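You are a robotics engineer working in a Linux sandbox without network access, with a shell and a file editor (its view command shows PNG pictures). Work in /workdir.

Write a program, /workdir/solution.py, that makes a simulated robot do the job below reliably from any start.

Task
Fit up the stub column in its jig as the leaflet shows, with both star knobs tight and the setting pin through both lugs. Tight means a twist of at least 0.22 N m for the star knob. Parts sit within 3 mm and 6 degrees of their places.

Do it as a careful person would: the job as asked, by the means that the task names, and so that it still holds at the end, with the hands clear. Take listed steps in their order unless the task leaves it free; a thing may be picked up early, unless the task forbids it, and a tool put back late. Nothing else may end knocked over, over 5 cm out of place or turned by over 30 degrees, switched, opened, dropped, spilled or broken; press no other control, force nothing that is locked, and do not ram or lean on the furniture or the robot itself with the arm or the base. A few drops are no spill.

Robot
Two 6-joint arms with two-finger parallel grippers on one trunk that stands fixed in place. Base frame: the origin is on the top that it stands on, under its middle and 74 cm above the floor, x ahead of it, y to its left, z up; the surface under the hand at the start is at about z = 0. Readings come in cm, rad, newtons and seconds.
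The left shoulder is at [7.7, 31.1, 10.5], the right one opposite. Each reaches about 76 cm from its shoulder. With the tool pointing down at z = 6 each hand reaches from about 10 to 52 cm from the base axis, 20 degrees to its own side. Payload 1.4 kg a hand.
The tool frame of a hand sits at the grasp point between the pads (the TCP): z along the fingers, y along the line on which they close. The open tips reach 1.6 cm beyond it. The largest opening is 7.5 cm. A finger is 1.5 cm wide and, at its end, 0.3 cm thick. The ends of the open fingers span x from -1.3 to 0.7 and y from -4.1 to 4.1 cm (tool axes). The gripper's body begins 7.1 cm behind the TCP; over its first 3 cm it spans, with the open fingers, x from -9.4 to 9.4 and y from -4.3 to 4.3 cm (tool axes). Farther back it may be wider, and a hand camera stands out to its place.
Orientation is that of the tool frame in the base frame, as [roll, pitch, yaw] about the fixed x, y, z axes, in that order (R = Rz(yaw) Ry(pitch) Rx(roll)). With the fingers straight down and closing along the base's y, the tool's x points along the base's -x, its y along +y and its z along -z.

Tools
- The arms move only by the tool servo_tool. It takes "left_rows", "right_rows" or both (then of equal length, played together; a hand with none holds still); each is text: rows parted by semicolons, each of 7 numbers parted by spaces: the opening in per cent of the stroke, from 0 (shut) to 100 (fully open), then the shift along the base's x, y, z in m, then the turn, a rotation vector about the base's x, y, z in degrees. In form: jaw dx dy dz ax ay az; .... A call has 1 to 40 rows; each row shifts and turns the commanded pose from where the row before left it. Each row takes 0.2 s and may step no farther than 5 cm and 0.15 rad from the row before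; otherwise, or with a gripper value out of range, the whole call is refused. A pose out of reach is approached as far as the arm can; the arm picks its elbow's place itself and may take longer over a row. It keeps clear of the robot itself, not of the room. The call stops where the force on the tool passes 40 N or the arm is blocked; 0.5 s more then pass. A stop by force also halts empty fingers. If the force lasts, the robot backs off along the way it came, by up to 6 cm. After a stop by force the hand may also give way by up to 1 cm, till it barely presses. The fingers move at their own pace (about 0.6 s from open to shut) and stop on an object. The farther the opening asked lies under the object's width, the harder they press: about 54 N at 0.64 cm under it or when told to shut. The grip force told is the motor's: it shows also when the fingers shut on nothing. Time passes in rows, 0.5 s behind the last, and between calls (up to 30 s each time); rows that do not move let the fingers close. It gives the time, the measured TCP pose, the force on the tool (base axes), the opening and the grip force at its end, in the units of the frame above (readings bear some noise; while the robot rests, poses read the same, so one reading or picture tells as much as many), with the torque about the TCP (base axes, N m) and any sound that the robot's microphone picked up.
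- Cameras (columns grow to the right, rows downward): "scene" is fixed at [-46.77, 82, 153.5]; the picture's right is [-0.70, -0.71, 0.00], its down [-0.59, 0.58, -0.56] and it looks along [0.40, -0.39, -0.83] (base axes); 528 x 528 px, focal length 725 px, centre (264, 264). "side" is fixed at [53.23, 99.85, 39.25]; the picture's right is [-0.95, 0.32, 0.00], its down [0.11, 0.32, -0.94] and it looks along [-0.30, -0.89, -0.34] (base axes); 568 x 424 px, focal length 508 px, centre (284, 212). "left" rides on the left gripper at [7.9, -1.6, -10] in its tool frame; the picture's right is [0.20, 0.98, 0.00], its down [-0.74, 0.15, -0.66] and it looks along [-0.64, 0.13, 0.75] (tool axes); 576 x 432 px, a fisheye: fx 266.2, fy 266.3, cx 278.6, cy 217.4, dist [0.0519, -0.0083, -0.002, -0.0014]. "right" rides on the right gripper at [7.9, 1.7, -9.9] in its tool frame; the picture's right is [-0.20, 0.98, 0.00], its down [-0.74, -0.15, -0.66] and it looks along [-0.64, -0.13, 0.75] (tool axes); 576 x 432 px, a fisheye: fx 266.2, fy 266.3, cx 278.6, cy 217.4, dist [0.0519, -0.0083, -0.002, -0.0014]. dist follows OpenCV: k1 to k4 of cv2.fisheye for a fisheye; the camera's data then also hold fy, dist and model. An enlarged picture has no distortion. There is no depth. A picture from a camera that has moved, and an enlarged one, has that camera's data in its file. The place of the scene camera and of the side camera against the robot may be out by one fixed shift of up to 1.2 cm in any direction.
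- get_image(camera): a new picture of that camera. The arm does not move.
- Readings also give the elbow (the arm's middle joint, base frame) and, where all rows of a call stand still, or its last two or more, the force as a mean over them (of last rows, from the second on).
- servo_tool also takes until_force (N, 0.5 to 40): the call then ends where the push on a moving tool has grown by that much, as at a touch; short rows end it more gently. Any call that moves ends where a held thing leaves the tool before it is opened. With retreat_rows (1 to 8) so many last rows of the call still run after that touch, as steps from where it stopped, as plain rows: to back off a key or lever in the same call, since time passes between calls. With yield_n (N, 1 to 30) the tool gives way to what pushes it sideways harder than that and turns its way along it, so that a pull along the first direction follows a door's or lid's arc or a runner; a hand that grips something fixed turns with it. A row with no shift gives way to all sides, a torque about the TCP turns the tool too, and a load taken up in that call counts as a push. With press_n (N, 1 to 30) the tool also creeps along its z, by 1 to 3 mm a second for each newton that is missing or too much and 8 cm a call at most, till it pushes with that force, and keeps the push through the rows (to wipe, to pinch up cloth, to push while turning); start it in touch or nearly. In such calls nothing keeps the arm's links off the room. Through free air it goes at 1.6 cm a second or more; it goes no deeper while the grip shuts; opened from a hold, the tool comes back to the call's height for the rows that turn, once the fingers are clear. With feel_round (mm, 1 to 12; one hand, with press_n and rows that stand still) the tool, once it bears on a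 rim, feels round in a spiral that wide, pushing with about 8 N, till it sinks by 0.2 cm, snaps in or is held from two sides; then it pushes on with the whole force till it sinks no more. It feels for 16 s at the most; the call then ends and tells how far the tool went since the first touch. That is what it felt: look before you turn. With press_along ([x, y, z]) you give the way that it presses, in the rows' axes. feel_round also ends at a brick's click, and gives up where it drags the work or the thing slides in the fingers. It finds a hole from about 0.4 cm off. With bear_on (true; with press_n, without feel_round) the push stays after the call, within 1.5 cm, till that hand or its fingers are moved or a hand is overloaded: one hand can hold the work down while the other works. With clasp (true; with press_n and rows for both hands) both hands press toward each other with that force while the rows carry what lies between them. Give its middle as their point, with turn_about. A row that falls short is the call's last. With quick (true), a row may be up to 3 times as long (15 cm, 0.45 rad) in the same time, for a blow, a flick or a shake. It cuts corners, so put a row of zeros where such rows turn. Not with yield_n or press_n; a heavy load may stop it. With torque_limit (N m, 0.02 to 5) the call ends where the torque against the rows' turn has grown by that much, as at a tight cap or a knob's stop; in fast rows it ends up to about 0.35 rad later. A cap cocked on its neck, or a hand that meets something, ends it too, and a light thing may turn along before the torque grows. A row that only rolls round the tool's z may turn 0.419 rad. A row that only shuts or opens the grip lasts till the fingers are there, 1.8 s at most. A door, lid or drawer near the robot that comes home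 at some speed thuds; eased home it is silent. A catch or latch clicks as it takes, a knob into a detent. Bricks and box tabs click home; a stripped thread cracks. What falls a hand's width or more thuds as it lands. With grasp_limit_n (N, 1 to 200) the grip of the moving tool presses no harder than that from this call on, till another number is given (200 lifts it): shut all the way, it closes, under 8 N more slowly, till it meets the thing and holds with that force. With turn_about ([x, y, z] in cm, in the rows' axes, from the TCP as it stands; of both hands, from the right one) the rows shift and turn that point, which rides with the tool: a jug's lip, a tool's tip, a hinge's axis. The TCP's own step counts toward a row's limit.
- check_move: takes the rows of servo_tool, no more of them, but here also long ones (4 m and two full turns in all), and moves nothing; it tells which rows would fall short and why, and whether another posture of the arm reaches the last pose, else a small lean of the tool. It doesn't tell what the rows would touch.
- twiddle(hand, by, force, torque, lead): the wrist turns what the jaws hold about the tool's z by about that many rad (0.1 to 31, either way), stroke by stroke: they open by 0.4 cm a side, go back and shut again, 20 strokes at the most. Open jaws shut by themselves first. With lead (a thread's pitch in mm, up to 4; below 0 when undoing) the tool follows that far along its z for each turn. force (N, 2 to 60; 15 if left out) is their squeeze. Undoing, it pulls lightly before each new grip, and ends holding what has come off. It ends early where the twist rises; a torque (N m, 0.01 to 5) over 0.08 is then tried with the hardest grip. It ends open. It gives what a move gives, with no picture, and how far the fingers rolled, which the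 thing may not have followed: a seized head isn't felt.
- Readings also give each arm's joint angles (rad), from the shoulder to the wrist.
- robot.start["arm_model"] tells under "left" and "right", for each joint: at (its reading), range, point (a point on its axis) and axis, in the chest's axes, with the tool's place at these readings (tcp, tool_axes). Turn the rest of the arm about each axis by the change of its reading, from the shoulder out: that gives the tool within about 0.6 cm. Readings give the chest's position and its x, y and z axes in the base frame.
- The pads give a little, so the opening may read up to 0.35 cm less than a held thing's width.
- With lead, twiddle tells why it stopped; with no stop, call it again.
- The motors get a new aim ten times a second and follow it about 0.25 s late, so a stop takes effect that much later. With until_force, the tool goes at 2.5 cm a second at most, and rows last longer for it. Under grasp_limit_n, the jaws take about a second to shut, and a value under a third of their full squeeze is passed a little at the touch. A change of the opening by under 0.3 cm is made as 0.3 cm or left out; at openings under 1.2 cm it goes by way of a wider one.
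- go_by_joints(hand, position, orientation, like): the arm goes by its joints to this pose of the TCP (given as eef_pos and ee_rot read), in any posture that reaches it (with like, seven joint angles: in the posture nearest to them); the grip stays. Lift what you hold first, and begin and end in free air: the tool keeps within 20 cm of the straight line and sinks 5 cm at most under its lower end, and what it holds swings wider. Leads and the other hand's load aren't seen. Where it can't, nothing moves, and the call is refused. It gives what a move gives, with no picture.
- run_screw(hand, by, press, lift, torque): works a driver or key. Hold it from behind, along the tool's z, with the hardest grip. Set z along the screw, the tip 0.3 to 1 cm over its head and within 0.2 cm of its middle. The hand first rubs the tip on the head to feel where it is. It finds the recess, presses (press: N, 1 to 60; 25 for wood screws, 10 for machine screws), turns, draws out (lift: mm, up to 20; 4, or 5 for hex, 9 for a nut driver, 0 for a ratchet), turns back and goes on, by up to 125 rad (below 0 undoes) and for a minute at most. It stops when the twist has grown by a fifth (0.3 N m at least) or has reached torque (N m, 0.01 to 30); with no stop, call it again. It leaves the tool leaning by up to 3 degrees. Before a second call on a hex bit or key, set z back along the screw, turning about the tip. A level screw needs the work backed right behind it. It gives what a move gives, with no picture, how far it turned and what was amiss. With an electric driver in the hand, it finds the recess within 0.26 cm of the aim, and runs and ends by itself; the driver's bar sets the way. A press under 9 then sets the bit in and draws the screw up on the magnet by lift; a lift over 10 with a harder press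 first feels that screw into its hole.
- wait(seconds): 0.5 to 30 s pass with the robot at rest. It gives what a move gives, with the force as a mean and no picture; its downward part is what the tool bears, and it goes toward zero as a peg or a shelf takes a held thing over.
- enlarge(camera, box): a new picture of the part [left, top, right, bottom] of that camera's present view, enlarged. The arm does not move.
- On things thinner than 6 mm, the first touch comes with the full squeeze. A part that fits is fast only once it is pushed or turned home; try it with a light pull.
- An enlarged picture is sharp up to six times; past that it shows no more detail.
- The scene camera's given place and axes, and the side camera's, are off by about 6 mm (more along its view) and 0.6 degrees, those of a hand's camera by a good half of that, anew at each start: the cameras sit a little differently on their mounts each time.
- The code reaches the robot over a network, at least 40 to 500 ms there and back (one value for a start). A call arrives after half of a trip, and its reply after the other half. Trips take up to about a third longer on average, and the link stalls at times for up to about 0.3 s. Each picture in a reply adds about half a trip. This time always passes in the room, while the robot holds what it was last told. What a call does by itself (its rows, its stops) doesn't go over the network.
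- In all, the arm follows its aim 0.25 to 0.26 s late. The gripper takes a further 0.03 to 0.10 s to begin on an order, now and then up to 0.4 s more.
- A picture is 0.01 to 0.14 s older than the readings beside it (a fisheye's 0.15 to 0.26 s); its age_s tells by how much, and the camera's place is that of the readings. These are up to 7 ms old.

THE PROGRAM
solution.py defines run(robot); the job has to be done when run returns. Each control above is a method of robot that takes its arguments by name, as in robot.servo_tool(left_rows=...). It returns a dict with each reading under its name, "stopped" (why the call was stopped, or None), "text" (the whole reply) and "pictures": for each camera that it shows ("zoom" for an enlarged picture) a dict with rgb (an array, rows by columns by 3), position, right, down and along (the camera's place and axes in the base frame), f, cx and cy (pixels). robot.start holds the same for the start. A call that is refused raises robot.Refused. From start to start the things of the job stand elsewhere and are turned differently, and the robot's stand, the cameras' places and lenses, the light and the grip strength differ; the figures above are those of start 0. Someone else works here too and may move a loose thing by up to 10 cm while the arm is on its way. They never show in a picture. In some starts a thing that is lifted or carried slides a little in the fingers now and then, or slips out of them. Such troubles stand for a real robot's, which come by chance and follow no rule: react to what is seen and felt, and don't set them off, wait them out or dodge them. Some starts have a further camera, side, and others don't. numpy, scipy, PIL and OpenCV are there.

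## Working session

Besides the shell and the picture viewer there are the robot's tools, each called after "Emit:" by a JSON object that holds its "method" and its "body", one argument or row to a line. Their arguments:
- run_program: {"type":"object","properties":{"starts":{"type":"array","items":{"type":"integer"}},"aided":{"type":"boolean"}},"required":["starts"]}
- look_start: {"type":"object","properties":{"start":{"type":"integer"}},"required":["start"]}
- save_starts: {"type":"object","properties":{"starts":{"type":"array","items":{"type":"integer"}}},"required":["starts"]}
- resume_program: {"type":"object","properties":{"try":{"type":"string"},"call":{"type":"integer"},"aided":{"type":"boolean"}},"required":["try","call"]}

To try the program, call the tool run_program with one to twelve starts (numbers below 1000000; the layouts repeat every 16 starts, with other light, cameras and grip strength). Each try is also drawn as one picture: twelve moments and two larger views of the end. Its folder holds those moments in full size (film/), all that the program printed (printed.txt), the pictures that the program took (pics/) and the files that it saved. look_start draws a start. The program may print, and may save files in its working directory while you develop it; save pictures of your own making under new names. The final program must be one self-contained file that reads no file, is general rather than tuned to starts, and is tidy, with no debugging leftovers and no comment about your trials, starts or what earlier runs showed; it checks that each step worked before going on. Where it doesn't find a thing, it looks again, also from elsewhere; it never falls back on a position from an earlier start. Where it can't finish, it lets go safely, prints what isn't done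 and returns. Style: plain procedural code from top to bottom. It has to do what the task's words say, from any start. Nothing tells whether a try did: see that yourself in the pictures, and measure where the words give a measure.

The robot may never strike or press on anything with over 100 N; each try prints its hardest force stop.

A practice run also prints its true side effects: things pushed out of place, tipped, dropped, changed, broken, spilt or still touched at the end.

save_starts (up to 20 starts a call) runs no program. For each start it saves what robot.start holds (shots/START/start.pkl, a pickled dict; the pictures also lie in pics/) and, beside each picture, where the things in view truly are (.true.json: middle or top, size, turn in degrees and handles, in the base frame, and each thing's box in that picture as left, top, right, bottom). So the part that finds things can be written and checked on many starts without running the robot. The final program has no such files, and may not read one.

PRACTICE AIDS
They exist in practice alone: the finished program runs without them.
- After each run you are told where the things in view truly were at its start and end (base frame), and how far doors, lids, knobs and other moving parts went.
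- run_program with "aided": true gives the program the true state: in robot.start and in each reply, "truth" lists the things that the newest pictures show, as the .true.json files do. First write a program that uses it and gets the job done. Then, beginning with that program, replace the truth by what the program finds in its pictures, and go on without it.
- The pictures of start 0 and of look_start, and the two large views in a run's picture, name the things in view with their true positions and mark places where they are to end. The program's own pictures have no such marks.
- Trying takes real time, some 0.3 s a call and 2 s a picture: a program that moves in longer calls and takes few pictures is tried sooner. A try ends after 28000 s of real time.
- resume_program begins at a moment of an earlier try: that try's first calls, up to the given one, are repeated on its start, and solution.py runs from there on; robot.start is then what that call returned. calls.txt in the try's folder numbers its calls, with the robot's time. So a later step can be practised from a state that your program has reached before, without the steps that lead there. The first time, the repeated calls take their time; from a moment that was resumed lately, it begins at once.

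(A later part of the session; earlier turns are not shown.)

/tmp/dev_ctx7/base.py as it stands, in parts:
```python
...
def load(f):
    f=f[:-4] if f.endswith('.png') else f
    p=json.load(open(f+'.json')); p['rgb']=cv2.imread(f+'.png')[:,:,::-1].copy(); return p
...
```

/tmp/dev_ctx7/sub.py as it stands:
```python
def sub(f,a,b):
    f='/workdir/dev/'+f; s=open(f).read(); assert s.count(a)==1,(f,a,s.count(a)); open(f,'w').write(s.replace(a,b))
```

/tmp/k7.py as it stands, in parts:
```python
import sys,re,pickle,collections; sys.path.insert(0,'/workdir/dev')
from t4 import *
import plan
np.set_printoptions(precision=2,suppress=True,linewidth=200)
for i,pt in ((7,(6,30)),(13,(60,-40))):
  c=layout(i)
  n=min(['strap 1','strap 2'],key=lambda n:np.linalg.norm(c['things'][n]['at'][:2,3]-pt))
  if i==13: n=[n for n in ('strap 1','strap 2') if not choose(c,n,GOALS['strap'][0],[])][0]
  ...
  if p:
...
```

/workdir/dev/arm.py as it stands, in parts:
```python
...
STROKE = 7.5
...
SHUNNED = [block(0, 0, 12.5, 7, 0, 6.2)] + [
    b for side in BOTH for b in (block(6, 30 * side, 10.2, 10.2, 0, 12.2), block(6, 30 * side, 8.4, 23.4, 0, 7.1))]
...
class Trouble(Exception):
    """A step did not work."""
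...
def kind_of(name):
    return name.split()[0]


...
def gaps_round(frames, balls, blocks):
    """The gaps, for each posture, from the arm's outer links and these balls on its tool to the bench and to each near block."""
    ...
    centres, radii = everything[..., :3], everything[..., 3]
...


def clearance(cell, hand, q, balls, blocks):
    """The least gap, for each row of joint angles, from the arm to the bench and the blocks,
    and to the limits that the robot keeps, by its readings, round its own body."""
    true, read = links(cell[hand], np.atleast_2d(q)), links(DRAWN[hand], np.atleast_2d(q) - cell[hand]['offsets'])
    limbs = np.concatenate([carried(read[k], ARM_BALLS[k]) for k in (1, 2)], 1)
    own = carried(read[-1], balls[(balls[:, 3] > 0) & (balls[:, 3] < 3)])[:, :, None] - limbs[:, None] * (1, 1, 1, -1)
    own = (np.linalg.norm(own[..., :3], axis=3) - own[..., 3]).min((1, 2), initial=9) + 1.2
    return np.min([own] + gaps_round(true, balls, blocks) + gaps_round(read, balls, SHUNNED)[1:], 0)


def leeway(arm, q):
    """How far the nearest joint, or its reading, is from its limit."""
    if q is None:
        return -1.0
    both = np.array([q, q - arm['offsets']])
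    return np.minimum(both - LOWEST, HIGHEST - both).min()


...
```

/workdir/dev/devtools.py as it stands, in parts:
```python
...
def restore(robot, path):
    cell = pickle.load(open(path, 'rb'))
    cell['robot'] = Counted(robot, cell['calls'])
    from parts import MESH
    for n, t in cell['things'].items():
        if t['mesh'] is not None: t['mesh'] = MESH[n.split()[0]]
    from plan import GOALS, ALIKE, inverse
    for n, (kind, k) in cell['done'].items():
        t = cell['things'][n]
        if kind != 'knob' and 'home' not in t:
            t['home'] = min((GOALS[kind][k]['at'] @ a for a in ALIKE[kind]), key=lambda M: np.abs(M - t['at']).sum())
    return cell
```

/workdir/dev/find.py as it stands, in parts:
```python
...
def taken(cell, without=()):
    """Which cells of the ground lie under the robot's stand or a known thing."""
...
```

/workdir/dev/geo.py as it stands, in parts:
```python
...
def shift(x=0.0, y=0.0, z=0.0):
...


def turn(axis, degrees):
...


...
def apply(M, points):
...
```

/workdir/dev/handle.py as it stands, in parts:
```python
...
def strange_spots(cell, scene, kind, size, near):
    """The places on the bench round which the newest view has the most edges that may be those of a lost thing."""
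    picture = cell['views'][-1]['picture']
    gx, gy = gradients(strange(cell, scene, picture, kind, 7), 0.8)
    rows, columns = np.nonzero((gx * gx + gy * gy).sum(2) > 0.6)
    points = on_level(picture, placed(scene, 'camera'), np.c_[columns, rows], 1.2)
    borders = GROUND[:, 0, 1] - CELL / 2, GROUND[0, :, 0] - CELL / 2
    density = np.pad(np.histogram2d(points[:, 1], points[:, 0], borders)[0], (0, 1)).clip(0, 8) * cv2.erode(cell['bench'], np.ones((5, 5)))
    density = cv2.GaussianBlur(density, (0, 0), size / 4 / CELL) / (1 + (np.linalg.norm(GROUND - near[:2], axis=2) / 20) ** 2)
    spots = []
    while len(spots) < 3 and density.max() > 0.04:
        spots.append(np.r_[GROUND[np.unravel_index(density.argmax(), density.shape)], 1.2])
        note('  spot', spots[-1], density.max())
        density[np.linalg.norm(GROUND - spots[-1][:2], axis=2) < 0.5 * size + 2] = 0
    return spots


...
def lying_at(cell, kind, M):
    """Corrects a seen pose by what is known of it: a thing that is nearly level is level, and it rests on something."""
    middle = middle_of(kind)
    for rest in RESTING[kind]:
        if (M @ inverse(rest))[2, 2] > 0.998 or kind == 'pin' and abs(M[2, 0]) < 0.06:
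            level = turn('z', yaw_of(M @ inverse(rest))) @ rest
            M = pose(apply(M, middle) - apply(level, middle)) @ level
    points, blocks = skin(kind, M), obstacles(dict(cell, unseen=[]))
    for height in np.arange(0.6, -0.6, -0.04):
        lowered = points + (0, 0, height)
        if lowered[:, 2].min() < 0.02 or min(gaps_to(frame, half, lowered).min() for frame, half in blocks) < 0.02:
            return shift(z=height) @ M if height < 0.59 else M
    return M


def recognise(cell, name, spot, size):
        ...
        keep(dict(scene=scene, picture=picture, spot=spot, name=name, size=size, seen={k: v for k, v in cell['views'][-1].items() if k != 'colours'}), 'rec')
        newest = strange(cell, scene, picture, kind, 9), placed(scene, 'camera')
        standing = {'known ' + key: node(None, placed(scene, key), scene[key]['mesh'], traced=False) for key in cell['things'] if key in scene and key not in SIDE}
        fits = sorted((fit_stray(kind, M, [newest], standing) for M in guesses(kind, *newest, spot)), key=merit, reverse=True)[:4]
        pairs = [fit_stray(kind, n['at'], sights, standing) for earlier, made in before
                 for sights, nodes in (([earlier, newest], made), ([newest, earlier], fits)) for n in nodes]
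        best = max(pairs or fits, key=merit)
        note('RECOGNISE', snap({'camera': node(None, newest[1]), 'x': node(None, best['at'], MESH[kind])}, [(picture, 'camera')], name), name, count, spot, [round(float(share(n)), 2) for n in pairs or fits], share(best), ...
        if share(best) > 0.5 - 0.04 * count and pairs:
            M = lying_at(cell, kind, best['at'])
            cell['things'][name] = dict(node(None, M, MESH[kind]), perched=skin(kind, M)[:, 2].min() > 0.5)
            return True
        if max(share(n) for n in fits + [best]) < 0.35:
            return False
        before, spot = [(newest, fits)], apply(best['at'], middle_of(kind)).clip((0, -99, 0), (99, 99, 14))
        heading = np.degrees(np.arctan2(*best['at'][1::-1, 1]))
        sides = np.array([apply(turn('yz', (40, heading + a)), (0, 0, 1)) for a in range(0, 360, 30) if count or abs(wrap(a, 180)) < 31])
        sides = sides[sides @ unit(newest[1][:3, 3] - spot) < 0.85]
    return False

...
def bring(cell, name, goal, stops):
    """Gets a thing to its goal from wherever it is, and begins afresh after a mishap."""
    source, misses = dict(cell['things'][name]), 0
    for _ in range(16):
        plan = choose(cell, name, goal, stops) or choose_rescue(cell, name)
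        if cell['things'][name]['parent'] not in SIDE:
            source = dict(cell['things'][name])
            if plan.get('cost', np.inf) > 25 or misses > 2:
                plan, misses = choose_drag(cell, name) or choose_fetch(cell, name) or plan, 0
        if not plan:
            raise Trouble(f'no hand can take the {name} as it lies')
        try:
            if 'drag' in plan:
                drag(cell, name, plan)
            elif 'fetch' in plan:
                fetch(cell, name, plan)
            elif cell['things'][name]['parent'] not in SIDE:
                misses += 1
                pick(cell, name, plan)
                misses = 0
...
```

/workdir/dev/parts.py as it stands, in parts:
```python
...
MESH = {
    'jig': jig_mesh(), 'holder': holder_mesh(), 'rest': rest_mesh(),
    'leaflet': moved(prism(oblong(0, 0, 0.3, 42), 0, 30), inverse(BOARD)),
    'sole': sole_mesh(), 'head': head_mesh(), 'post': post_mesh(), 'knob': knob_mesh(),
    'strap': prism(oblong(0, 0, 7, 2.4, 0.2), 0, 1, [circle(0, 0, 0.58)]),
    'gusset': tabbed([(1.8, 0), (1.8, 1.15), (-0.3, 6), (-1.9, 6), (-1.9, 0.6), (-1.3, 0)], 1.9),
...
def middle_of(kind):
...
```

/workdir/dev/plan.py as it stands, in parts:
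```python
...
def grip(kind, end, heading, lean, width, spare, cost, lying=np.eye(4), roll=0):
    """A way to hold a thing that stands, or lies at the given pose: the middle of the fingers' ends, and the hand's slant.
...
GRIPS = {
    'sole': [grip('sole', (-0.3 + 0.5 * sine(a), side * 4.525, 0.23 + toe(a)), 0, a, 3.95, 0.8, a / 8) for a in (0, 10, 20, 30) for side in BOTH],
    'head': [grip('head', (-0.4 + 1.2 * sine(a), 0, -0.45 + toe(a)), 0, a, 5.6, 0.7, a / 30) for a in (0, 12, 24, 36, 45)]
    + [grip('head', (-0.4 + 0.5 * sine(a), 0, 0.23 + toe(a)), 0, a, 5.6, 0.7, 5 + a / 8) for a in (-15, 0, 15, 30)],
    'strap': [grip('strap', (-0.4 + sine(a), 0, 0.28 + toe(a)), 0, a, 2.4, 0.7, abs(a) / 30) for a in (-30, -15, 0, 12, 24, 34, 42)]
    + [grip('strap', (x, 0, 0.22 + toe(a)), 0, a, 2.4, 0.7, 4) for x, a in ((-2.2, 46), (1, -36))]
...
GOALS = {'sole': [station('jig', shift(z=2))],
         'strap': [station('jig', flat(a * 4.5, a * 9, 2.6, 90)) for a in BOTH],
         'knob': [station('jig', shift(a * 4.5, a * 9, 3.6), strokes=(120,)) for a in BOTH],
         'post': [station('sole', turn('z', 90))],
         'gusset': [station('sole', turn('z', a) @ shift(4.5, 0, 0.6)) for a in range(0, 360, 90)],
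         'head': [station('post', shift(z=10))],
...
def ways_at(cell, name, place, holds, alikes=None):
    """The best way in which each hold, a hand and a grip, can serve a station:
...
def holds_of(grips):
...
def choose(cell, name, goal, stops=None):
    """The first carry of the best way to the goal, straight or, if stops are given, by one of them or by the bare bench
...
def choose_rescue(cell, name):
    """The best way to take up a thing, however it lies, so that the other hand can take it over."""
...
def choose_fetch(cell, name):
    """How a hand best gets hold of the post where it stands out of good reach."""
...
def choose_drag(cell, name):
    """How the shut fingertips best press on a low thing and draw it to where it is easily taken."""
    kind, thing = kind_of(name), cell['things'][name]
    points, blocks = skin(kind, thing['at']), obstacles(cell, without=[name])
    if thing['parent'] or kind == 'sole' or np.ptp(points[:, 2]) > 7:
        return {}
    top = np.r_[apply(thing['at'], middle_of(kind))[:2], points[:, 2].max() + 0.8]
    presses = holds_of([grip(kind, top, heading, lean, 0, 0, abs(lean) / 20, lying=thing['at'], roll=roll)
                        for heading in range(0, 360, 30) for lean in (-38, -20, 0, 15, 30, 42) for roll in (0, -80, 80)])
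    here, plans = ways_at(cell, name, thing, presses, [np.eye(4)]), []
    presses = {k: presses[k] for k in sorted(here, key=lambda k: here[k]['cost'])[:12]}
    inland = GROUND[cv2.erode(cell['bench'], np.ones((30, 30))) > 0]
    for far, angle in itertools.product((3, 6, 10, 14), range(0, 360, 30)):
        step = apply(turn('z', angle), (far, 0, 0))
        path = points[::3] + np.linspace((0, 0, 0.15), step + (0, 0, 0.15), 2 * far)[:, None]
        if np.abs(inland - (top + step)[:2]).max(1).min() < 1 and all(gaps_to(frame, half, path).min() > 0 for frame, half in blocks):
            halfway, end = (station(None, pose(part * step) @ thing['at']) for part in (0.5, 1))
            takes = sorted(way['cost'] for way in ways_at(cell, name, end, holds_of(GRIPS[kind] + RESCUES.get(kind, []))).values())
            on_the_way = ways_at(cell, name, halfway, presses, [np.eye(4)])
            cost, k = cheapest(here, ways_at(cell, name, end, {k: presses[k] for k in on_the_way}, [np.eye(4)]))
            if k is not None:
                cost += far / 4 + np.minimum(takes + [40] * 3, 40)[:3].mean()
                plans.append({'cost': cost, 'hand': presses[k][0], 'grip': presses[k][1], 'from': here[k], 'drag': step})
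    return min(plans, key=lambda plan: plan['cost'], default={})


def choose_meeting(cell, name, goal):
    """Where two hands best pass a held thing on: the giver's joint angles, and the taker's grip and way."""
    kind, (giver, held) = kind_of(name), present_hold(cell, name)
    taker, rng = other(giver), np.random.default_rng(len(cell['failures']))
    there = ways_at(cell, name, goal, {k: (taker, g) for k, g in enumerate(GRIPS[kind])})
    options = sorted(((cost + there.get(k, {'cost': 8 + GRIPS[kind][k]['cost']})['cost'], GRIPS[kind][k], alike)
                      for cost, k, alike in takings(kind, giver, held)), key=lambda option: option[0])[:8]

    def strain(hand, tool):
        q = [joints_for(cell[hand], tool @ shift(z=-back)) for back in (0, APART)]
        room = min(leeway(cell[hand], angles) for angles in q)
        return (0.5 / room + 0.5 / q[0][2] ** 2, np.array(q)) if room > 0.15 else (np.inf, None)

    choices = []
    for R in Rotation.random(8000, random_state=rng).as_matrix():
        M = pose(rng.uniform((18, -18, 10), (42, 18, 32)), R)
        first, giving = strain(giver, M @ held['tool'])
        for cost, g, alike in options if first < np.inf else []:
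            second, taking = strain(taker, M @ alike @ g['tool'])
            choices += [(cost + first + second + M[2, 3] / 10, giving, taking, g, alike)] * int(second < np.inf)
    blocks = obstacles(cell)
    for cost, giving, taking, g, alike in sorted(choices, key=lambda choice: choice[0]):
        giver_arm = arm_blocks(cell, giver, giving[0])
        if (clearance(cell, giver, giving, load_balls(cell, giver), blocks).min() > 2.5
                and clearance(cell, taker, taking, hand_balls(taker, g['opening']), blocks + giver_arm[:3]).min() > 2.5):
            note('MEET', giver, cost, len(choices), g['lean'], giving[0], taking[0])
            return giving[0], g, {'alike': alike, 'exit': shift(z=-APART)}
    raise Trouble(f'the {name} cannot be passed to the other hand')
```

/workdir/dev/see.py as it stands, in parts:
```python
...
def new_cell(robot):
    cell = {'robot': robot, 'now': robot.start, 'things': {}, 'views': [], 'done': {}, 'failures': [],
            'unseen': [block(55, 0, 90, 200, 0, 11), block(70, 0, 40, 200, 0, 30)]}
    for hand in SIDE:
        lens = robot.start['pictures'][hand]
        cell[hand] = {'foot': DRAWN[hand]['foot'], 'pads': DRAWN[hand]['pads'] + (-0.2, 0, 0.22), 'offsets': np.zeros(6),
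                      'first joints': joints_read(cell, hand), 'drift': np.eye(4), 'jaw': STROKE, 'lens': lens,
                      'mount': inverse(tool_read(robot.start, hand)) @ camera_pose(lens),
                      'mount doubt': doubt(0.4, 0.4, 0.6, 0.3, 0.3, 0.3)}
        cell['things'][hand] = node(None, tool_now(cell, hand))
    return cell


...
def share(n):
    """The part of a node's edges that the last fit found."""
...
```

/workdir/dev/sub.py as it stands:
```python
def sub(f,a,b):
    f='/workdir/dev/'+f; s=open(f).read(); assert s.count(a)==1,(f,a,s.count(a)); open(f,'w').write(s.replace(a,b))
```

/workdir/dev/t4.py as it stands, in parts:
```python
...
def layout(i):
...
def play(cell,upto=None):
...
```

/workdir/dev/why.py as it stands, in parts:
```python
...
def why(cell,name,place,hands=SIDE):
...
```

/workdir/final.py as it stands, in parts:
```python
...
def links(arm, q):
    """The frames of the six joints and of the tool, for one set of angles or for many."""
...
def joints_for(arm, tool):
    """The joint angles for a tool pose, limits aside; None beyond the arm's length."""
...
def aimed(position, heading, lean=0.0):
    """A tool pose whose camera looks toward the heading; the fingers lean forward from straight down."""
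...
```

```bash
cd /workdir/dev; cat > t7.py <<'E'
from t4 import *
for seed in map(int,sys.argv[1:]):
  for i in (11,3,2,7,6,12,1,13,4,10,5,0,8,14):
    rng=np.random.default_rng(seed*100+i); c=layout(i)
    for h in SIDE:
        o=np.radians(rng.normal(size=6)*(0.3,0.8,1.6,5.5,1.2,3)).clip(-.17,.17); q=c[h]['first joints']
        e=links(DRAWN[h],np.array([q,q+o]))[-1][:,:3,3]; c[h].update(offsets=o,foot=DRAWN[h]['foot']+e[0]-e[1])
    out=play(c); bad=[s for s in out if 'FAIL' in s or max(map(int,__import__('re').findall(r'\((\d+)\)',s)))>13]
    print(seed,i,[np.degrees(c[h]['offsets'][[3,5]]).round().tolist() for h in SIDE],' '.join(bad),flush=True)
E
export OPENBLAS_NUM_THREADS=1; (timeout 560 python t7.py 1 3 > /tmp/t7a.txt 2>&1 &); timeout 560 python t7.py 2 4 > /tmp/t7b.txt 2>&1; sleep 2; sort -k2,2n /tmp/t7a.txt /tmp/t7b.txt
```

```text
1 0 [[3.0, 3.0], [6.0, -2.0]] 
2 0 [[2.0, 1.0], [-4.0, -6.0]] 
1 1 [[4.0, 1.0], [4.0, 3.0]] 
2 1 [[-4.0, 1.0], [6.0, 4.0]] 
1 2 [[-6.0, 3.0], [10.0, -4.0]] st:l40(14)_l0(3)
2 2 [[-2.0, 5.0], [-3.0, 1.0]] st:l40(14)_l0(2)
3 2 [[-1.0, 5.0], [8.0, -6.0]] st:l40(14)_l0(3)
4 2 [[3.0, 2.0], [-4.0, 0.0]] st:l40(14)_l0(3)
1 3 [[-7.0, -5.0], [5.0, -4.0]] he:FAIL
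2 3 [[9.0, 7.0], [-1.0, -5.0]] 
3 3 [[1.0, 5.0], [2.0, 3.0]] 
4 3 [[1.0, 2.0], [-2.0, -6.0]] 
1 4 [[-0.0, 0.0], [-3.0, -1.0]] 
2 4 [[6.0, -3.0], [1.0, -3.0]] 
1 5 [[-0.0, 3.0], [3.0, -7.0]] 
2 5 [[3.0, -0.0], [8.0, 3.0]] 
1 6 [[-1.0, -5.0], [-6.0, -1.0]] 
2 6 [[3.0, -1.0], [7.0, -3.0]] 
3 6 [[-10.0, -4.0], [-1.0, -2.0]] he:l0(21)_l30(11)
4 6 [[-8.0, 5.0], [4.0, -3.0]] 
1 7 [[10.0, 2.0], [-3.0, 4.0]] st:FAIL
2 7 [[-5.0, 2.0], [10.0, 4.0]] st:FAIL
3 7 [[-1.0, -4.0], [3.0, -2.0]] st:FAIL
4 7 [[-5.0, -0.0], [1.0, 3.0]] st:FAIL
1 8 [[-7.0, 3.0], [10.0, 3.0]] 
2 8 [[4.0, -2.0], [-3.0, 1.0]] 
1 10 [[-0.0, -0.0], [-7.0, -0.0]] 
2 10 [[7.0, 2.0], [5.0, 2.0]] 
1 11 [[-4.0, 7.0], [-5.0, -3.0]] lu:r58(14)
2 11 [[2.0, -5.0], [-1.0, 1.0]] 
3 11 [[5.0, -2.0], [5.0, 5.0]] 
4 11 [[0.0, 3.0], [-6.0, -0.0]] 
1 12 [[1.0, 7.0], [10.0, -3.0]] 
2 12 [[2.0, -1.0], [8.0, -3.0]] 
3 12 [[1.0, 0.0], [-10.0, 3.0]] 
1 13 [[-10.0, 7.0], [5.0, -1.0]] st:FAIL kn:FAIL po:FAIL gu:FAIL gu:l38(16)_l7(11)
2 13 [[3.0, -5.0], [-5.0, -3.0]] st:FAIL po:FAIL
1 14 [[5.0, 1.0], [-4.0, 0.0]] 
2 14 [[-2.0, 2.0], [3.0, -3.0]] 
```

```bash
cd /workdir; grep -h "^offsets" runs/0[23]*/log.txt | tr -d '[]' | awk '{printf "%s %s ", $5, $14}' | tr ' ' '\n' | sort -n | awk '{printf "%.0f ", $1}'; echo; cd dev; cat > /tmp/k10.py <<'E'
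import sys; sys.path.insert(0,'/workdir/dev')
from why import *
def mk(seed,i):
    rng=np.random.default_rng(seed*100+i); c=layout(i)
    for h in SIDE:
        o=np.radians(rng.normal(size=6)*(0.3,0.8,1.6,5.5,1.2,3)).clip(-.17,.17); q=c[h]['first joints']
        e=links(DRAWN[h],np.array([q,q+o]))[-1][:,:3,3]; c[h].update(offsets=o,foot=DRAWN[h]['foot']+e[0]-e[1])
    return c
for seed,i,kind in ((1,3,'head'),(3,6,'head'),(1,13,'gusset')):
    c=mk(seed,i); play(c,kind); names=[n for n in c['things'] if kind_of(n)==kind]
    H=holds_of(GRIPS[kind])
    print(seed,i,kind)
    for n in names: print(' start',n,{(H[k][0][0],H[k][1]['lean']):round(w['cost'],1) for k,w in ways_at(c,n,c['things'][n],H).items()})
    for g in GOALS[kind]:
        W=ways_at(c,names[0],g,H); print(' goal',{(H[k][0][0],H[k][1]['lean']):round(w['cost'],1) for k,w in W.items()})
        if not W: why(c,names[0],g)
    if kind=='head': why(c,'head',c['things']['head'],['left'])
E
python /tmp/k10.py 2>&1 | sed 's/np.float64//g'
```

```text
-6 -5 -5 -5 -3 -3 -3 -3 -2 -2 -2 -2 -2 -2 -2 -2 -2 -1 -1 -1 -1 -1 -1 -1 -1 -1 -1 -1 -0 -0 -0 -0 -0 -0 -0 -0 0 0 0 0 0 0 0 0 0 0 0 0 0 1 1 1 1 1 1 1 1 2 2 2 2 2 2 2 2 2 2 2 3 3 3 3 3 3 3 3 3 3 3 4 4 4 4 5 6 7 7 7 7 7 8 8 8 8 
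1 3 head
 start head {('l', 24): (2.0), ('l', 36): (2.0), ('l', 45): (2.3), ('l', -15): (3.4), ('l', 30): (5.8)}
 goal {}
   left 0 0 J4 0.01
   left 12 0 J4 0.01
   left 24 0 J4 0.00
   left 36 0 J4 -0.04
   left 45 0 J4 -0.10
   left -15 0 J4 0.00
   left 0 0 J4 -0.02
   left 15 0 J4 -0.01
   left 30 0 J4 -0.05
   left 0 0 J4 -0.01
   left 12 0 J4 -0.05
   left 24 0 J4 0.22 gap 0.75 berth 5.42 yaw 180
   left 36 0 J4 0.41 gap 0.75 berth 4.48 yaw 180
   left 45 0 J4 0.55 gap 0.75 berth 2.49 yaw 180
   left -15 0 J6 0.14 gap 1.43 berth 5.29 yaw 0
   left 0 0 J4 -0.04
   left 15 0 J4 -0.00
   left 30 0 J4 0.29 gap 1.43 berth 5.13 yaw 180
3 6 head
 start head {('l', 0): (6.4), ('l', 12): (3.7)}
 goal {('l', 24): (2.4), ('l', 36): (2.3), ('l', 45): (2.4), ('l', 30): (5.9), ('r', 12): (5.0), ('r', 24): (2.0), ('r', 36): (2.0), ('r', 45): (2.2), ('r', 15): (5.8), ('r', 30): (5.6)}
   left 0 0 J4 0.06 gap 0.75 berth 5.64 yaw 180
   left 12 0 J4 0.05 gap 0.75 berth 6.04 yaw 0
   left 24 0 J4 0.01
   left 36 0 J4 -0.06
   left 45 0 J4 -0.14
   left -15 0 J4 0.02
   left 0 0 J4 0.04 gap 1.43 berth 5.93 yaw 180
   left 15 0 J4 0.01
   left 30 0 J4 -0.05
1 13 gusset
 start gusset 1 {('l', 38): (0.9), ('l', 45): (0.7), ('l', 54): (1.2), ('l', 0): (3.2), ('l', 12): (1.4), ('l', 24): (1.4), ('r', -24): (2.7), ('r', -12): (2.0), ('r', 0): (1.9), ('r', 12): (2.2), ('r', 24): (3.3), ('r', -20): (3.3), ('r', -10): (2.5), ('r', 7): (2.8), ('r', 11): (3.1)}
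 start gusset 2 {('l', 38): (1.0), ('l', 45): (0.8), ('l', 54): (1.2), ('l', 12): (1.5), ('l', 24): (1.4), ('r', -24): (2.5), ('r', -12): (1.8), ('r', 0): (1.6), ('r', 12): (1.9), ('r', 24): (2.5), ('r', -20): (2.7), ('r', -10): (2.1), ('r', 7): (2.6), ('r', 11): (2.9)}
 start gusset 3 {('l', 38): (1.7), ('l', 45): (1.9), ('l', 54): (2.7), ('l', 12): (1.6), ('l', 24): (1.5), ('r', -24): (2.2), ('r', -12): (1.7), ('r', 0): (1.6), ('r', 12): (1.8), ('r', 24): (2.4), ('r', -20): (2.6), ('r', -10): (2.0), ('r', 7): (2.5), ('r', 11): (2.8)}
 start gusset 4 {('l', 12): (1.9), ('l', 24): (2.0), ('r', -24): (2.0), ('r', -12): (1.7), ('r', 0): (1.6), ('r', 12): (1.9), ('r', 24): (2.7), ('r', -20): (3.3), ('r', -10): (2.1), ('r', 7): (2.5), ('r', 11): (2.8)}
 goal {}
   left 7 0 J4 -0.04
   left 11 0 J4 0.12 gap 0.76 berth 0.09 yaw 0
 goal {('l', 7): (8.0)}
 goal {('l', 38): (2.1), ('l', 45): (1.1), ('l', 54): (1.4)}
 goal {('l', 38): (3.2), ('l', 45): (2.1), ('l', 54): (2.6), ('l', -20): (3.0), ('l', -10): (3.2), ('l', 0): (5.1), ('r', 38): (2.3), ('r', 45): (1.1), ('r', 54): (1.7)}
```

```bash
cd /workdir/dev; python - <<'E'
from sub import sub
sub('arm.py',"    return np.min([own] + gaps_round(true, balls, blocks) + gaps_round(read, balls, SHUNNED)[1:], 0)",
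"    return np.min(gaps_round(true, balls, blocks) + [gaps + cell[hand]['daring'] for gaps in [own] + gaps_round(read, balls, SHUNNED)[1:]], 0)")
sub('arm.py',"    return np.minimum(both - LOWEST, HIGHEST - both).min()","    return np.minimum(both - LOWEST, HIGHEST - both).min() + arm['daring'] / 25")
sub('see.py',"'jaw': STROKE, 'lens': lens,","'jaw': STROKE, 'daring': 0, 'lens': lens,")
sub('handle.py',"""        plan = choose(cell, name, goal, stops) or choose_rescue(cell, name)
        if cell['things'][name]['parent'] not in SIDE:
            source = dict(cell['things'][name])
            if plan.get('cost', np.inf) > 25 or misses > 2:
                plan, misses = choose_drag(cell, name) or choose_fetch(cell, name) or plan, 0
        if not plan:
            raise Trouble(f'no hand can take the {name} as it lies')
""","""        plan, misses = next_move(cell, name, goal, stops, misses == 3), misses % 3
        if cell['things'][name]['parent'] not in SIDE:
            source = dict(cell['things'][name])
""")
s=open('plan.py').read()
s=s.replace('def choose_meeting(','''def next_move(cell, name, goal, stops, stuck):
    """The plan for a thing's next move. The arms' margins from their own limits are lessened only where there is none."""
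    for daring in (0, 0.7, 1.4):
        for hand in SIDE:
            cell[hand]['daring'] = daring
        if ways_at(cell, name, goal, holds_of(GRIPS[kind_of(name)])):
            plan = choose(cell, name, goal, stops) or choose_rescue(cell, name)
            if cell['things'][name]['parent'] not in SIDE and (stuck or plan.get('cost', np.inf) > 25):
                plan = choose_drag(cell, name) or choose_fetch(cell, name) or plan
            if plan:
                return plan
    raise Trouble(f'no hand can take the {name} from where it is to its place')


def choose_meeting(''')
open('plan.py','w').write(s)
sub('devtools.py',"    from parts import MESH\n","    from parts import MESH\n    for h in ('left','right'): cell[h].setdefault('daring',0)\n")
open('devtools.py','a').write('''def load(path):
    cell = pickle.load(open(path if path[0]=='/' else '/workdir/runs/'+path, 'rb'))
    for h in ('left','right'): cell[h].setdefault('daring',0)
    return cell
''')
E
cat >> /tmp/k10.py <<'E'
print('----')
for seed,i,kind in ((1,3,'head'),(1,13,'gusset')):
    c=mk(seed,i); play(c,kind); n=[n for n in c['things'] if kind_of(n)==kind][0]
    p=next_move(c,n,GOALS[kind][0],[],False); print(c['left']['daring'],p['cost'],p['hand'],p['grip']['lean'],p.get('place',{}).get('parent'))
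E
python /tmp/k10.py 2>&1 | tail -3; for r in 231 236 237 234 225; do echo == $r; ./D 038_start$r 400 110 | grep -v "^PICK\|^DONE\|torque grew"; done | head -60
```

```text
  File "/workdir/dev/plan.py", line 293, in next_move
    raise Trouble(f'no hand can take the {name} from where it is to its place')
arm.Trouble: no hand can take the gusset 1 from where it is to its place
== 231
SLID strap 2 [  0.98   0.01   0.5    0.15 -15.27   2.89]
SLID strap 2 [-1.05  0.04  0.07 -0.59 13.79 -2.9 ]
DRAG strap 1 left -20 [5.2 3.  0. ] 7.45
TROUBLE the strap 1 is not where it was None 
RECOGNISE 26 strap 1 0 [15.2 26.6  1.2] [0.49, 0.5, 0.49, 0.48] 0.49 211.0 [[-0.06 -0.1   0.99]
RECOGNISE 27 strap 1 1 [14.59 28.15  0.54] [0.29, 0.31, 0.33, 0.3, 0.13, 0.11, 0.08, 0.08] 0.33 399.0 [[-0.14 
RECOGNISE 28 strap 1 0 [12.8 21.4  1.2] [0.32, 0.3, 0.29, 0.24] 0.32 201.0 [[-0.28 -0.15  0.95]
RECOGNISE 29 strap 1 0 [25.2 18.6  1.2] [0.0, 0.0, 0.0, 0.0] 0.0 35.0 [[ 0.    0.    1.  ]
RECOGNISE 30 strap 1 0 [14.4 26.6  1.2] [0.82, 0.81, 0.84, 0.82] 0.82 170.0 [[-0.1   0.    1.  ]
RECOGNISE 31 strap 1 1 [14.54 28.1   0.71] [0.84, 0.83, 0.83, 0.82, 0.83, 0.83, 0.83, 0.83] 0.83 348.0 [[-0.02
DRAG strap 1 left -38 [6. 0. 0.] 8.87
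RECOGNISE 35 strap 1 0 [18.4 27.8  1.2] [0.92, 0.93, 0.93, 0.93] 0.92 173.0 [[ 0.05  0.04  1.  ]
RECOGNISE 36 strap 1 1 [18.15 27.5   0.32] [0.67, 0.67, 0.67, 0.68, 0.67, 0.67, 0.67, 0.49] 0.68 354.0 [[-0.01
SLID strap 1 [ 0.17 -0.    0.37  0.77 -3.57 -0.4 ]
SLID knob 2 [ 0.16 -0.04  0.12  0.32 -5.1  -0.18]
SLID gusset 4 [ 0.42 -0.    0.48 -0.23 -0.28 -0.21]
SLID lug 2 [ 0.22  0.01  0.18 -0.14  2.02  0.06]
== 236
SLID post [ 0.32 -0.13 -0.26  0.12  1.02 -0.69]
SLID post [-0.33  0.13  0.24 -0.03 -1.12  0.4 ]
== 237
TROUBLE the strap 1 is not where it was None 
DRAG strap 2 left 42 [-12.12   7.     0.  ] 25.07
RECOGNISE 40 strap 2 0 [66.  54.6  1.2] [0.74, 0.73, 0.73, 0.71] 0.74 181.0 [[-0.03 -0.04  1.  ]
RECOGNISE 41 strap 2 1 [67.65 53.31  0.23] [0.74, 0.74, 0.74, 0.74, 0.74, 0.74, 0.74, 0.74] 0.74 354.0 [[-0.03
DRAG strap 2 left 42 [-12.12   7.     0.  ] 15.68
RECOGNISE 46 strap 2 0 [41.2 70.2  1.2] [0.52, 0.49, 0.47, 0.46] 0.52 171.0 [[ 0.71 -0.7   0.01]
RECOGNISE 47 strap 2 1 [41.99 74.26  2.48] [0.37, 0.2, 0.38, 0.36, 0.21, 0.17, 0.28, 0.12] 0.38 332.0 [[-0.68 
RECOGNISE 48 strap 2 2 [42.17 74.68  0.64] [0.18, 0.15, 0.27, 0.24, 0.21, 0.23, 0.1, 0.14] 0.27 424.0 [[-0.38 
RECOGNISE 49 strap 2 0 [45.2 74.6  1.2] [0.59, 0.56, 0.54, 0.52] 0.59 178.0 [[ 0.69 -0.71 -0.12]
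RECOGNISE 50 strap 2 1 [45.96 76.95  6.46] [0.49, 0.35, 0.46, 0.46, 0.47, 0.38, 0.47, 0.48] 0.49 280.0 [[ 0.69
TROUBLE the strap 2 is not where it was None 
RECOGNISE 54 strap 2 0 [65.2 53.8  1.2] [0.81, 0.8, 0.8, 0.8] 0.81 227.0 [[-0.02 -0.03  1.  ]
RECOGNISE 55 strap 2 1 [66.75 54.05  0.77] [0.67, 0.67, 0.67, 0.67, 0.67, 0.67, 0.17, 0.22] 0.67 430.0 [[-0.02
DRAG strap 2 left 42 [-12.12   7.     0.  ] 14.94
RECOGNISE 59 strap 2 0 [63.6 56.2  1.2] [0.76, 0.76, 0.75, 0.74] 0.76 218.0 [[ 0.   -0.04  1.  ]
RECOGNISE 60 strap 2 1 [64.57 55.64  0.84] [0.61, 0.61, 0.59, 0.6, 0.62, 0.62, 0.62, 0.61] 0.62 411.0 [[-0.02 
DRAG strap 2 left 42 [-12.12   7.     0.  ] 13.86
RECOGNISE 64 strap 2 0 [62.  57.4  1.2] [0.78, 0.85, 0.85, 0.83] 0.78 212.0 [[ 0.01 -0.01  1.  ]
RECOGNISE 65 strap 2 1 [62.78 57.2   0.29] [0.75, 0.74, 0.73, 0.74, 0.74, 0.73, 0.73, 0.74] 0.75 381.0 [[-0.  
DRAG strap 2 left 42 [-12.12   7.     0.  ] 12.24
RECOGNISE 70 strap 2 0 [51.2 63.4  1.2] [0.88, 0.86, 0.87, 0.87] 0.88 153.0 [[ 0.02  0.02  1.  ]
RECOGNISE 71 strap 2 1 [51.47 63.49  0.79] [0.44, 0.33, 0.34, 0.34, 0.59, 0.62, 0.6, 0.57] 0.62 363.0 [[ 0.   
RECOGNISE 158 post 0 [42.  37.   1.2] [0.53, 0.51, 0.51, 0.48] 0.53 441.0 [[ 0.05  0.02  1.  ]
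RECOGNISE 159 post 1 [40.6 37.4  4.9] [0.5, 0.46, 0.5, 0.46, 0.52, 0.44, 0.52, 0.52] 0.52 917.0 [[-0.   -0.   
== 234
SLID strap 1 [-0.09  0.01  0.35 -0.52 -1.21 -0.24]
SLID post [ 1.43  0.08  0.88  1.06 -1.51  1.69]
SLID post [ 0.06 -0.04  0.08 -1.28 -2.7  -1.64]
SLID lug 1 [ 0.2   0.01  0.59 -0.23 -1.13  0.28]
== 225
SLID strap 2 [-0.1   0.    0.2  -0.84 -1.21 -0.12]
STOP right stopped in row 3 (right hand): the held thing left the tool; the commanded pose is now the measured
TROUBLE something is in the way of the right hand stopped in row 3 (right hand): the held thing left the tool;
SLID strap 1 [ 0.09 -0.01  0.53 -0.57  0.07 -0.05]
TROUBLE the knob 2 cannot be taken that way None 
STOP left stopped in row 12 (left hand): the force on the tool passed its limit at 40 N (the readings are from
TROUBLE something is in the way of the left hand stopped in row 12 (left hand): the force on the tool passed i
STOP left stopped in row 5 (left hand): the force on the tool passed its limit at 40 N (the readings are from 
```

```bash
cd /workdir; grep -A22 "^DRAG" runs/038_start237/log.txt runs/038_start231/log.txt runs/036_start205/log.txt | grep "DRAG\|stand\|dragged\|miss" | cut -d/ -f3 | cut -c9-110 | awk '/DRAG/{printf "\n%s |",$0;next}{sub(/^ +/,"");printf " %s;",$0}' | cut -c1-330
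```

```text
DRAG strap 2 left 42 [-12.12   7.     0.  ] 25.07 | miss 2.11 1.74; miss 0.14 0.39; miss 1.41 0.39; miss 0.07 0.47; stand 0.22; stand 0.54; stand 0.56; stand 0.6; dragged [56.86 58.8   1.46] [3.9, 0.7, 0.1];
DRAG strap 2 left 42 [-12.12   7.     0.  ] 15.68 | miss 2.31 1.4; miss 0.14 0.34; miss 1.39 0.34; miss 0.21 0.04; miss 0.15 0.6; stand 0.13; stand 0.38; stand 0.48; stand 0.51; dragged [55.47 59.74  1.47] [1.9, 1.0, -0.3];
DRAG strap 2 left 42 [-12.12   7.     0.  ] 14.94 | miss 3.16 1.28; miss 0.12 0.69; miss 1.49 0.69; miss 0.05 0.22; stand 0.47; stand 0.56; stand 0.59; dragged [54.44 60.81  1.5 ] [1.6, 0.6, 0.1];
DRAG strap 2 left 42 [-12.12   7.     0.  ] 13.86 | miss 2.62 0.85; miss 0.16 0.6; miss 1.46 0.6; miss 0.04 0.46; stand 0.37; stand 0.61; stand 0.62; stand 0.64; dragged [52.54 62.17  1.43] [2.5, 1.2, -0.1];
DRAG strap 2 left 42 [-12.12   7.     0.  ] 12.24 | miss 2.84 2.21; miss 0.19 0.64; miss 1.37 0.64; miss 0.2 0.15; miss 0.13 0.13; stand 0.25; stand 0.61; stand 0.79; stand 0.91; stand 0.91; dragged [51.38 63.72  2.11] [2.6, 1.0, 2.5];
DRAG strap 1 left -20 [5.2 3.  0. ] 7.45 | miss 2.33 1.32;
DRAG strap 1 left -38 [6. 0. 0.] 8.87 | miss 0.39 0.84; miss 0.21 0.98; miss 1.34 0.98; miss 0.1 0.53; stand 0.21; stand 0.32; stand 0.42; stand 0.44; dragged [18.74 27.91  2.84] [-5.6, -0.5, 4.4];
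DRAG strap 2 left 42 [-12.12   7.     0.  ] 25.0 | miss 2.37 1.94; miss 0.27 0.54; miss 1.61 0.54; miss 0.1 0.33; stand 0.52; stand 0.52; stand 0.54; dragged [56.83 58.73  1.44] [3.5, 0.9, -0.1];
DRAG strap 2 left 42 [-12.12   7.     0.  ] 14.06 | miss 2.53 0.47; miss 0.17 0.34; miss 1.63 0.34; miss 0.52 0.34; miss 0.56 0.86; miss 0.13 0.06; stand 0.08;
DRAG strap 2 left 42 [-12.12   7.     0.  ] 13.45 | miss 2.41 1.08; miss 0.26 0.31; miss 1.67 0.31; miss 0.29 0.26; miss 0.07 0.13; stand 0.53; stand 0.58; stand 0.62; dragged [55.12 59.99  1.44] [1.5, 0.5, -0.2];
DRAG strap 2 left 42 [-12.12   7.     0.  ] 13.6 | miss 2.38 0.82; miss 0.2 0.26; miss 1.57 0.26; miss 0.55 0.56; miss 0.1 0.54; stand 0.3; stand 0.28; stand 0.51; stand 0.51; stand 0.53; dragged [55.33 59.95  1.41] [2.5, -0.2, 0.3];
DRAG strap 2 left 42 [-12.12   7.     0.  ] 12.91 | miss 1.68 2.27; miss 0.24 0.3; miss 1.44 0.3; miss 0.27 0.73; miss 0.27 0.12; miss 0.06 0.11; stand 0.67; stand 0.64; stand 0.84; dragged [53.22 61.73  2.18] [2.6, -0.6, 2.0];
```

```bash
cd /workdir/dev; grep -n -A1 "^RECOGNISE" ../runs/03[68]*/log.txt | grep -A1 " [12] \[" | grep -v "^--" | paste - - | sed 's/.*RECOGNISE//; s/\.\.\/runs.*log.txt-[0-9]*-//' | cut -c1-20,70-170 | head -30; grep -n -A12 "^def skin" *.py | cut -c1-150; grep -n -A3 "^FINGER" *.py | cut -c1-200
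```

```text
 27 strap 2 1 [40.15, 0.45, 0.38] 0.45 277.0 [[ 0.64 -0.63  0.43]	 [42.05 75.75  0.93]]
 28 strap 2 2 [42.38.27, 0.33] 0.33 385.0 [[ 0.64 -0.65  0.42]	 [41.78 75.    0.36]]
 30 strap 2 1 [36.99, 0.08, 0.2] 0.2 229.0 [[ 0.4  -0.92 -0.02]	 [35.   72.54  2.13]]
 31 strap 2 2 [35.19, 0.1, 0.09] 0.24 382.0 [[-0.39  0.92  0.02]	 [33.86 70.83  3.29]]
 33 strap 2 1 [41.73, 0.43, 0.22] 0.43 226.0 [[-0.71  0.71  0.03]	 [45.65 76.8   2.42]]
 34 strap 2 2 [45.3 , 0.28, 0.27] 0.39 318.0 [[-0.57  0.56  0.6 ]	 [45.64 76.69  0.13]]
 36 strap 2 1 [38.78 0.26, 0.14] 0.33 347.0 [[ 0.6  -0.59 -0.54]	 [37.69 70.57  0.44]]
 37 strap 2 2 [37.99 0.13, 0.27] 0.37 395.0 [[-0.6   0.59  0.54]	 [37.06 66.4   0.69]]
 39 strap 2 1 [45.55, 0.41, 0.12] 0.41 384.0 [[-0.64  0.65 -0.41]	 [45.3  77.62  1.3 ]]
 40 strap 2 2 [44.98, 0.2, 0.26] 0.26 322.0 [[-0.64  0.65 -0.41]	 [45.45 77.49  0.58]]
 42 strap 2 1 [68.72, 0.63, 0.63] 0.64 410.0 [[-0.   -0.03  1.  ]	 [68.29 53.06  0.38]]
 49 strap 2 1 [67.87, 0.67, 0.41] 0.68 426.0 [[ 0.01 -0.01  1.  ]	 [67.68 53.1   0.31]]
 55 strap 2 1 [45.19, 0.22, 0.28] 0.37 394.0 [[-0.71  0.71  0.03]	 [46.04 77.33  1.97]]
 56 strap 2 2 [45.690.09, 0.31] 0.31 417.0 [[ 0.66 -0.66 -0.36]	 [43.23 75.68  1.11]]
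 58 strap 2 1 [42.32 0.23, 0.3] 0.39 227.0 [[-0.65  0.65 -0.39]	 [44.69 76.6   1.29]]
 59 strap 2 2 [44.36 0.24, 0.17] 0.31 333.0 [[-0.65  0.65 -0.39]	 [44.76 76.7   1.13]]
 61 strap 2 1 [45.72, 0.18, 0.25] 0.28 402.0 [[ 0.73 -0.69  0.04]	 [44.12 76.01  3.61]]
 62 strap 2 2 [44.49, 0.17, 0.2] 0.37 305.0 [[-0.68  0.67  0.3 ]	 [44.77 76.65 -0.87]]
 64 strap 2 1 [43.57, 0.26, 0.32] 0.35 376.0 [[-0.71  0.7   0.13]	 [43.78 74.36  1.49]]
 65 strap 2 2 [43.43, 0.25, 0.24] 0.29 370.0 [[-0.68  0.73 -0.12]	 [45.31 75.77  0.82]]
 67 strap 2 1 [41.15, 0.32, 0.21] 0.34 386.0 [[ 0.59 -0.62  0.51]	 [42.84 76.39  1.08]]
 68 strap 2 2 [43.14 0.13, 0.29] 0.32 421.0 [[ 0.62 -0.62  0.47]	 [41.73 76.23  2.06]]
 70 strap 2 1 [34.8 , 0.23, 0.18] 0.37 351.0 [[-0.68  0.68  0.27]	 [34.93 65.28  2.  ]]
 71 strap 2 2 [34.59 0.32, 0.41] 0.41 300.0 [[ 0.68 -0.68 -0.27]	 [32.4  64.09 -0.97]]
 73 strap 2 1 [67.45, 0.75, 0.74] 0.75 377.0 [[-0.02 -0.    1.  ]	 [67.44 53.47 -0.25]]
 79 strap 2 1 [65.  , 0.27, 0.35] 0.49 409.0 [[ 0.02 -0.02  1.  ]	 [64.94 55.24  0.1 ]]
 86 strap 2 1 [53.71, 0.67, 0.65] 0.67 401.0 [[ 0.04 -0.02  1.  ]	 [53.78 61.61 -0.47]]
 176 post 1 [37.79 39, 0.51] 0.51 1058.0 [[-0.01  0.01  1.  ]	 [37.85 37.19  0.04]]
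 111 strap 1 1 [14.06, 0.06, 0.07] 0.43 325.0 [[-0.    0.01  1.  ]	 [14.05 35.51  0.28]]
 112 strap 1 2 [14.0, 0.11, 0.15] 0.16 213.0 [[-0.13  0.59  0.8 ]	 [15.48 34.83 -1.9 ]]
parts.py:81:def skin(kind, M):
parts.py-82-    """Points all along the edges of a thing at a pose."""
parts.py-83-    return apply(M, np.linspace(*MESH[kind]['edges'].transpose(1, 0, 2), 8).reshape(-1, 3))
parts.py-84-
parts.py-85-
parts.py-86-def block(x, y, length, width, low, high, frame=np.eye(4)):
parts.py-87-    return frame @ shift(x, y, (low + high) / 2), np.array([length, width, high - low]) / 2
parts.py-88-
parts.py-89-
parts.py-90-BLOCKS = {
parts.py-91-    'jig': [block(0, 0, 19, 30, 0, 2)] + [b for a in BOTH for b in (
parts.py-92-        block(a * 4.8, -a * 4.8, 1.2, 1.2, 2, 3.7), block(a * 4.5, a * 9, 1, 1, 2, 4.6), block(a * 4.5, a * 12.1, 3.6, 1.8, 2, 3.2))],
parts.py-93-    'holder': [block(0, 0, 15.5, 20, 0, 2)] + [b for a in BOTH for b in (
parts.py:104:FINGER = [(-6.3, 0.55, -7.9, 0.4, 2.7), (-3.3, 0.42, -5.18, 0.216, 1.646), (-1.09, 0.37, -3.2, 0.085, 0.76),
parts.py-105-          (0.2, 0.36, -2.03, 0.005, 0.538), (1.6, 0.37, -0.756, 0.0, 0.285)]
parts.py-106-PALM = prism(oblong(-4.3, 0, 10.6, 9.8), -16, -6.3)
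parts.py-107-
```

```bash
cd /workdir/dev; python - <<'E'
from sub import sub
sub('handle.py',"cv2.erode(cell['bench'], np.ones((5, 5)))","cv2.erode(cell['bench'], np.ones((19, 19)))")
sub('handle.py','''    """Corrects a seen pose by what is known of it: a thing that is nearly level is level, and it rests on something."""''',
'''    """Corrects a seen pose by what is known of it: a thing that is nearly level is level, and it rests on something.
    Gives None for a pose in mid-air."""''')
sub('handle.py','''    for height in np.arange(0.6, -0.6, -0.04):''','''    for height in np.arange(0.6, -1.6, -0.04):''')
sub('handle.py','''            return shift(z=height) @ M if height < 0.59 else M
    return M
''','''            return shift(z=height) @ M if height < 0.59 else M
    return None
''')
sub('handle.py','''        if share(best) > 0.5 - 0.04 * count and pairs:
            M = lying_at(cell, kind, best['at'])
''','''        M = lying_at(cell, kind, best['at'])
        if share(best) > 0.5 - 0.04 * count and pairs and M is not None:
''')
sub('plan.py','''    """How the shut fingertips best press on a low thing and draw it to where it is easily taken."""''',
'''    """How the shut fingertips best press their lowest corner on a low thing's middle, where a strap or a knob has a hole,
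    and draw it to where it is easily taken."""''')
s=open('plan.py').read()
a=s.index("    top = np.r_[apply(thing['at'], middle_of(kind))"); b=s.index("    here, plans = ways_at(cell, name, thing, presses")
s=s[:a]+'''    top = np.r_[apply(thing['at'], middle_of(kind))[:2], points[:, 2].max() + 0.5]

    def press(heading, lean, roll):
        tips = apply(aimed((0, 0, 0), heading, lean) @ turn('z', roll), list(itertools.product((0.37, -0.75), (-0.3, 0.3), [0])))
        return grip(kind, top - tips[tips[:, 2] < tips[:, 2].min() + 0.05].mean(0), heading, lean, 0, 0, 9 / abs(lean), thing['at'], roll)

    presses = holds_of(itertools.starmap(press, itertools.product(range(0, 360, 30), (-38, -22, 22, 32, 42), (0, -55, 55))))
'''+s[b:]
open('plan.py','w').write(s)
E
python /tmp/k7.py; cat > /tmp/k11.py <<'E'
import sys; sys.path.insert(0,'/workdir/dev')
from why import *
from devtools import load
np.set_printoptions(precision=2,suppress=True,linewidth=200)
for r in ('036_start205','038_start237','036_start215','038_start231'):
    c=load(r+'/cell_sole.pkl')
    for n in ('strap 1','strap 2'):
        p=next_move(c,n,GOALS['strap'][0],[],False)
        if 'drag' in p: print(r,n,p['cost'],p['hand'],p['grip']['lean'],p['drag'],joints_for(c[p['hand']],c['things'][n]['at']@p['grip']['tool']))
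E
python /tmp/k11.py
```

```text
7 [14.4 35. ] 15.100250482559204 6.220819009023801 left -38 [6. 0. 0.] 1.5543260083485997
[ 0.84  0.26  2.28  1.25 -0.13  0.16] [2.22, 2.22] [1.5]
13 [68.8 52.5] 0.5636916160583496 52.44072890927554 left 42 [-5.2 -3.   0. ] 8.976769903201196
[ 0.34  1.17  0.58  0.69 -0.22 -1.21] [4.6, 4.6] [1.46]
036_start205 strap 2 33.99756674508765 left 42 [-12.12   7.     0.  ] [ 0.34  1.2   0.49  0.75 -0.22 -1.22]
038_start237 strap 2 33.71473976101309 left 42 [-12.12   7.     0.  ] [ 0.34  1.21  0.48  0.74 -0.22 -1.21]
036_start215 strap 1 6.677911022180807 left -38 [6. 0. 0.] [ 0.89  0.22  2.3   1.28 -0.1   0.12]
038_start231 strap 1 6.274124604386463 left -38 [6. 0. 0.] [ 0.89  0.25  2.3   1.25 -0.1   0.13]
```

```bash
cd /workdir/dev; python - <<'E'
from sub import sub
sub('plan.py',"(-38, -22, 22, 32, 42), (0, -55, 55))))","(-38, -22, 22, 42), (0, -45, 45, -68, 68))))")
sub('plan.py',"range(0, 360, 30), (-38","range(0, 360, 20), (-38")
E
time python /tmp/k11.py; cd ..; cp dev/drops.py solution.py
```

```text
036_start205 strap 2 24.626939319780703 left -38 [-12.12   7.     0.  ] [ 0.41  1.09  0.79  0.6  -0.04  1.9 ]
038_start237 strap 2 24.47358830293979 left -38 [-12.12   7.     0.  ] [ 0.41  1.09  0.79  0.6  -0.04  1.91]
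036_start215 strap 1 6.580870772595915 left -22 [5.2 3.  0. ] [ 0.65 -0.12  2.43  1.21  0.11  0.5 ]
038_start231 strap 1 6.230778276908533 left -22 [5.2 3.  0. ] [ 0.65 -0.1   2.44  1.18  0.11  0.51]
real	0m54.340s
user	0m54.422s
sys	0m0.080s
```

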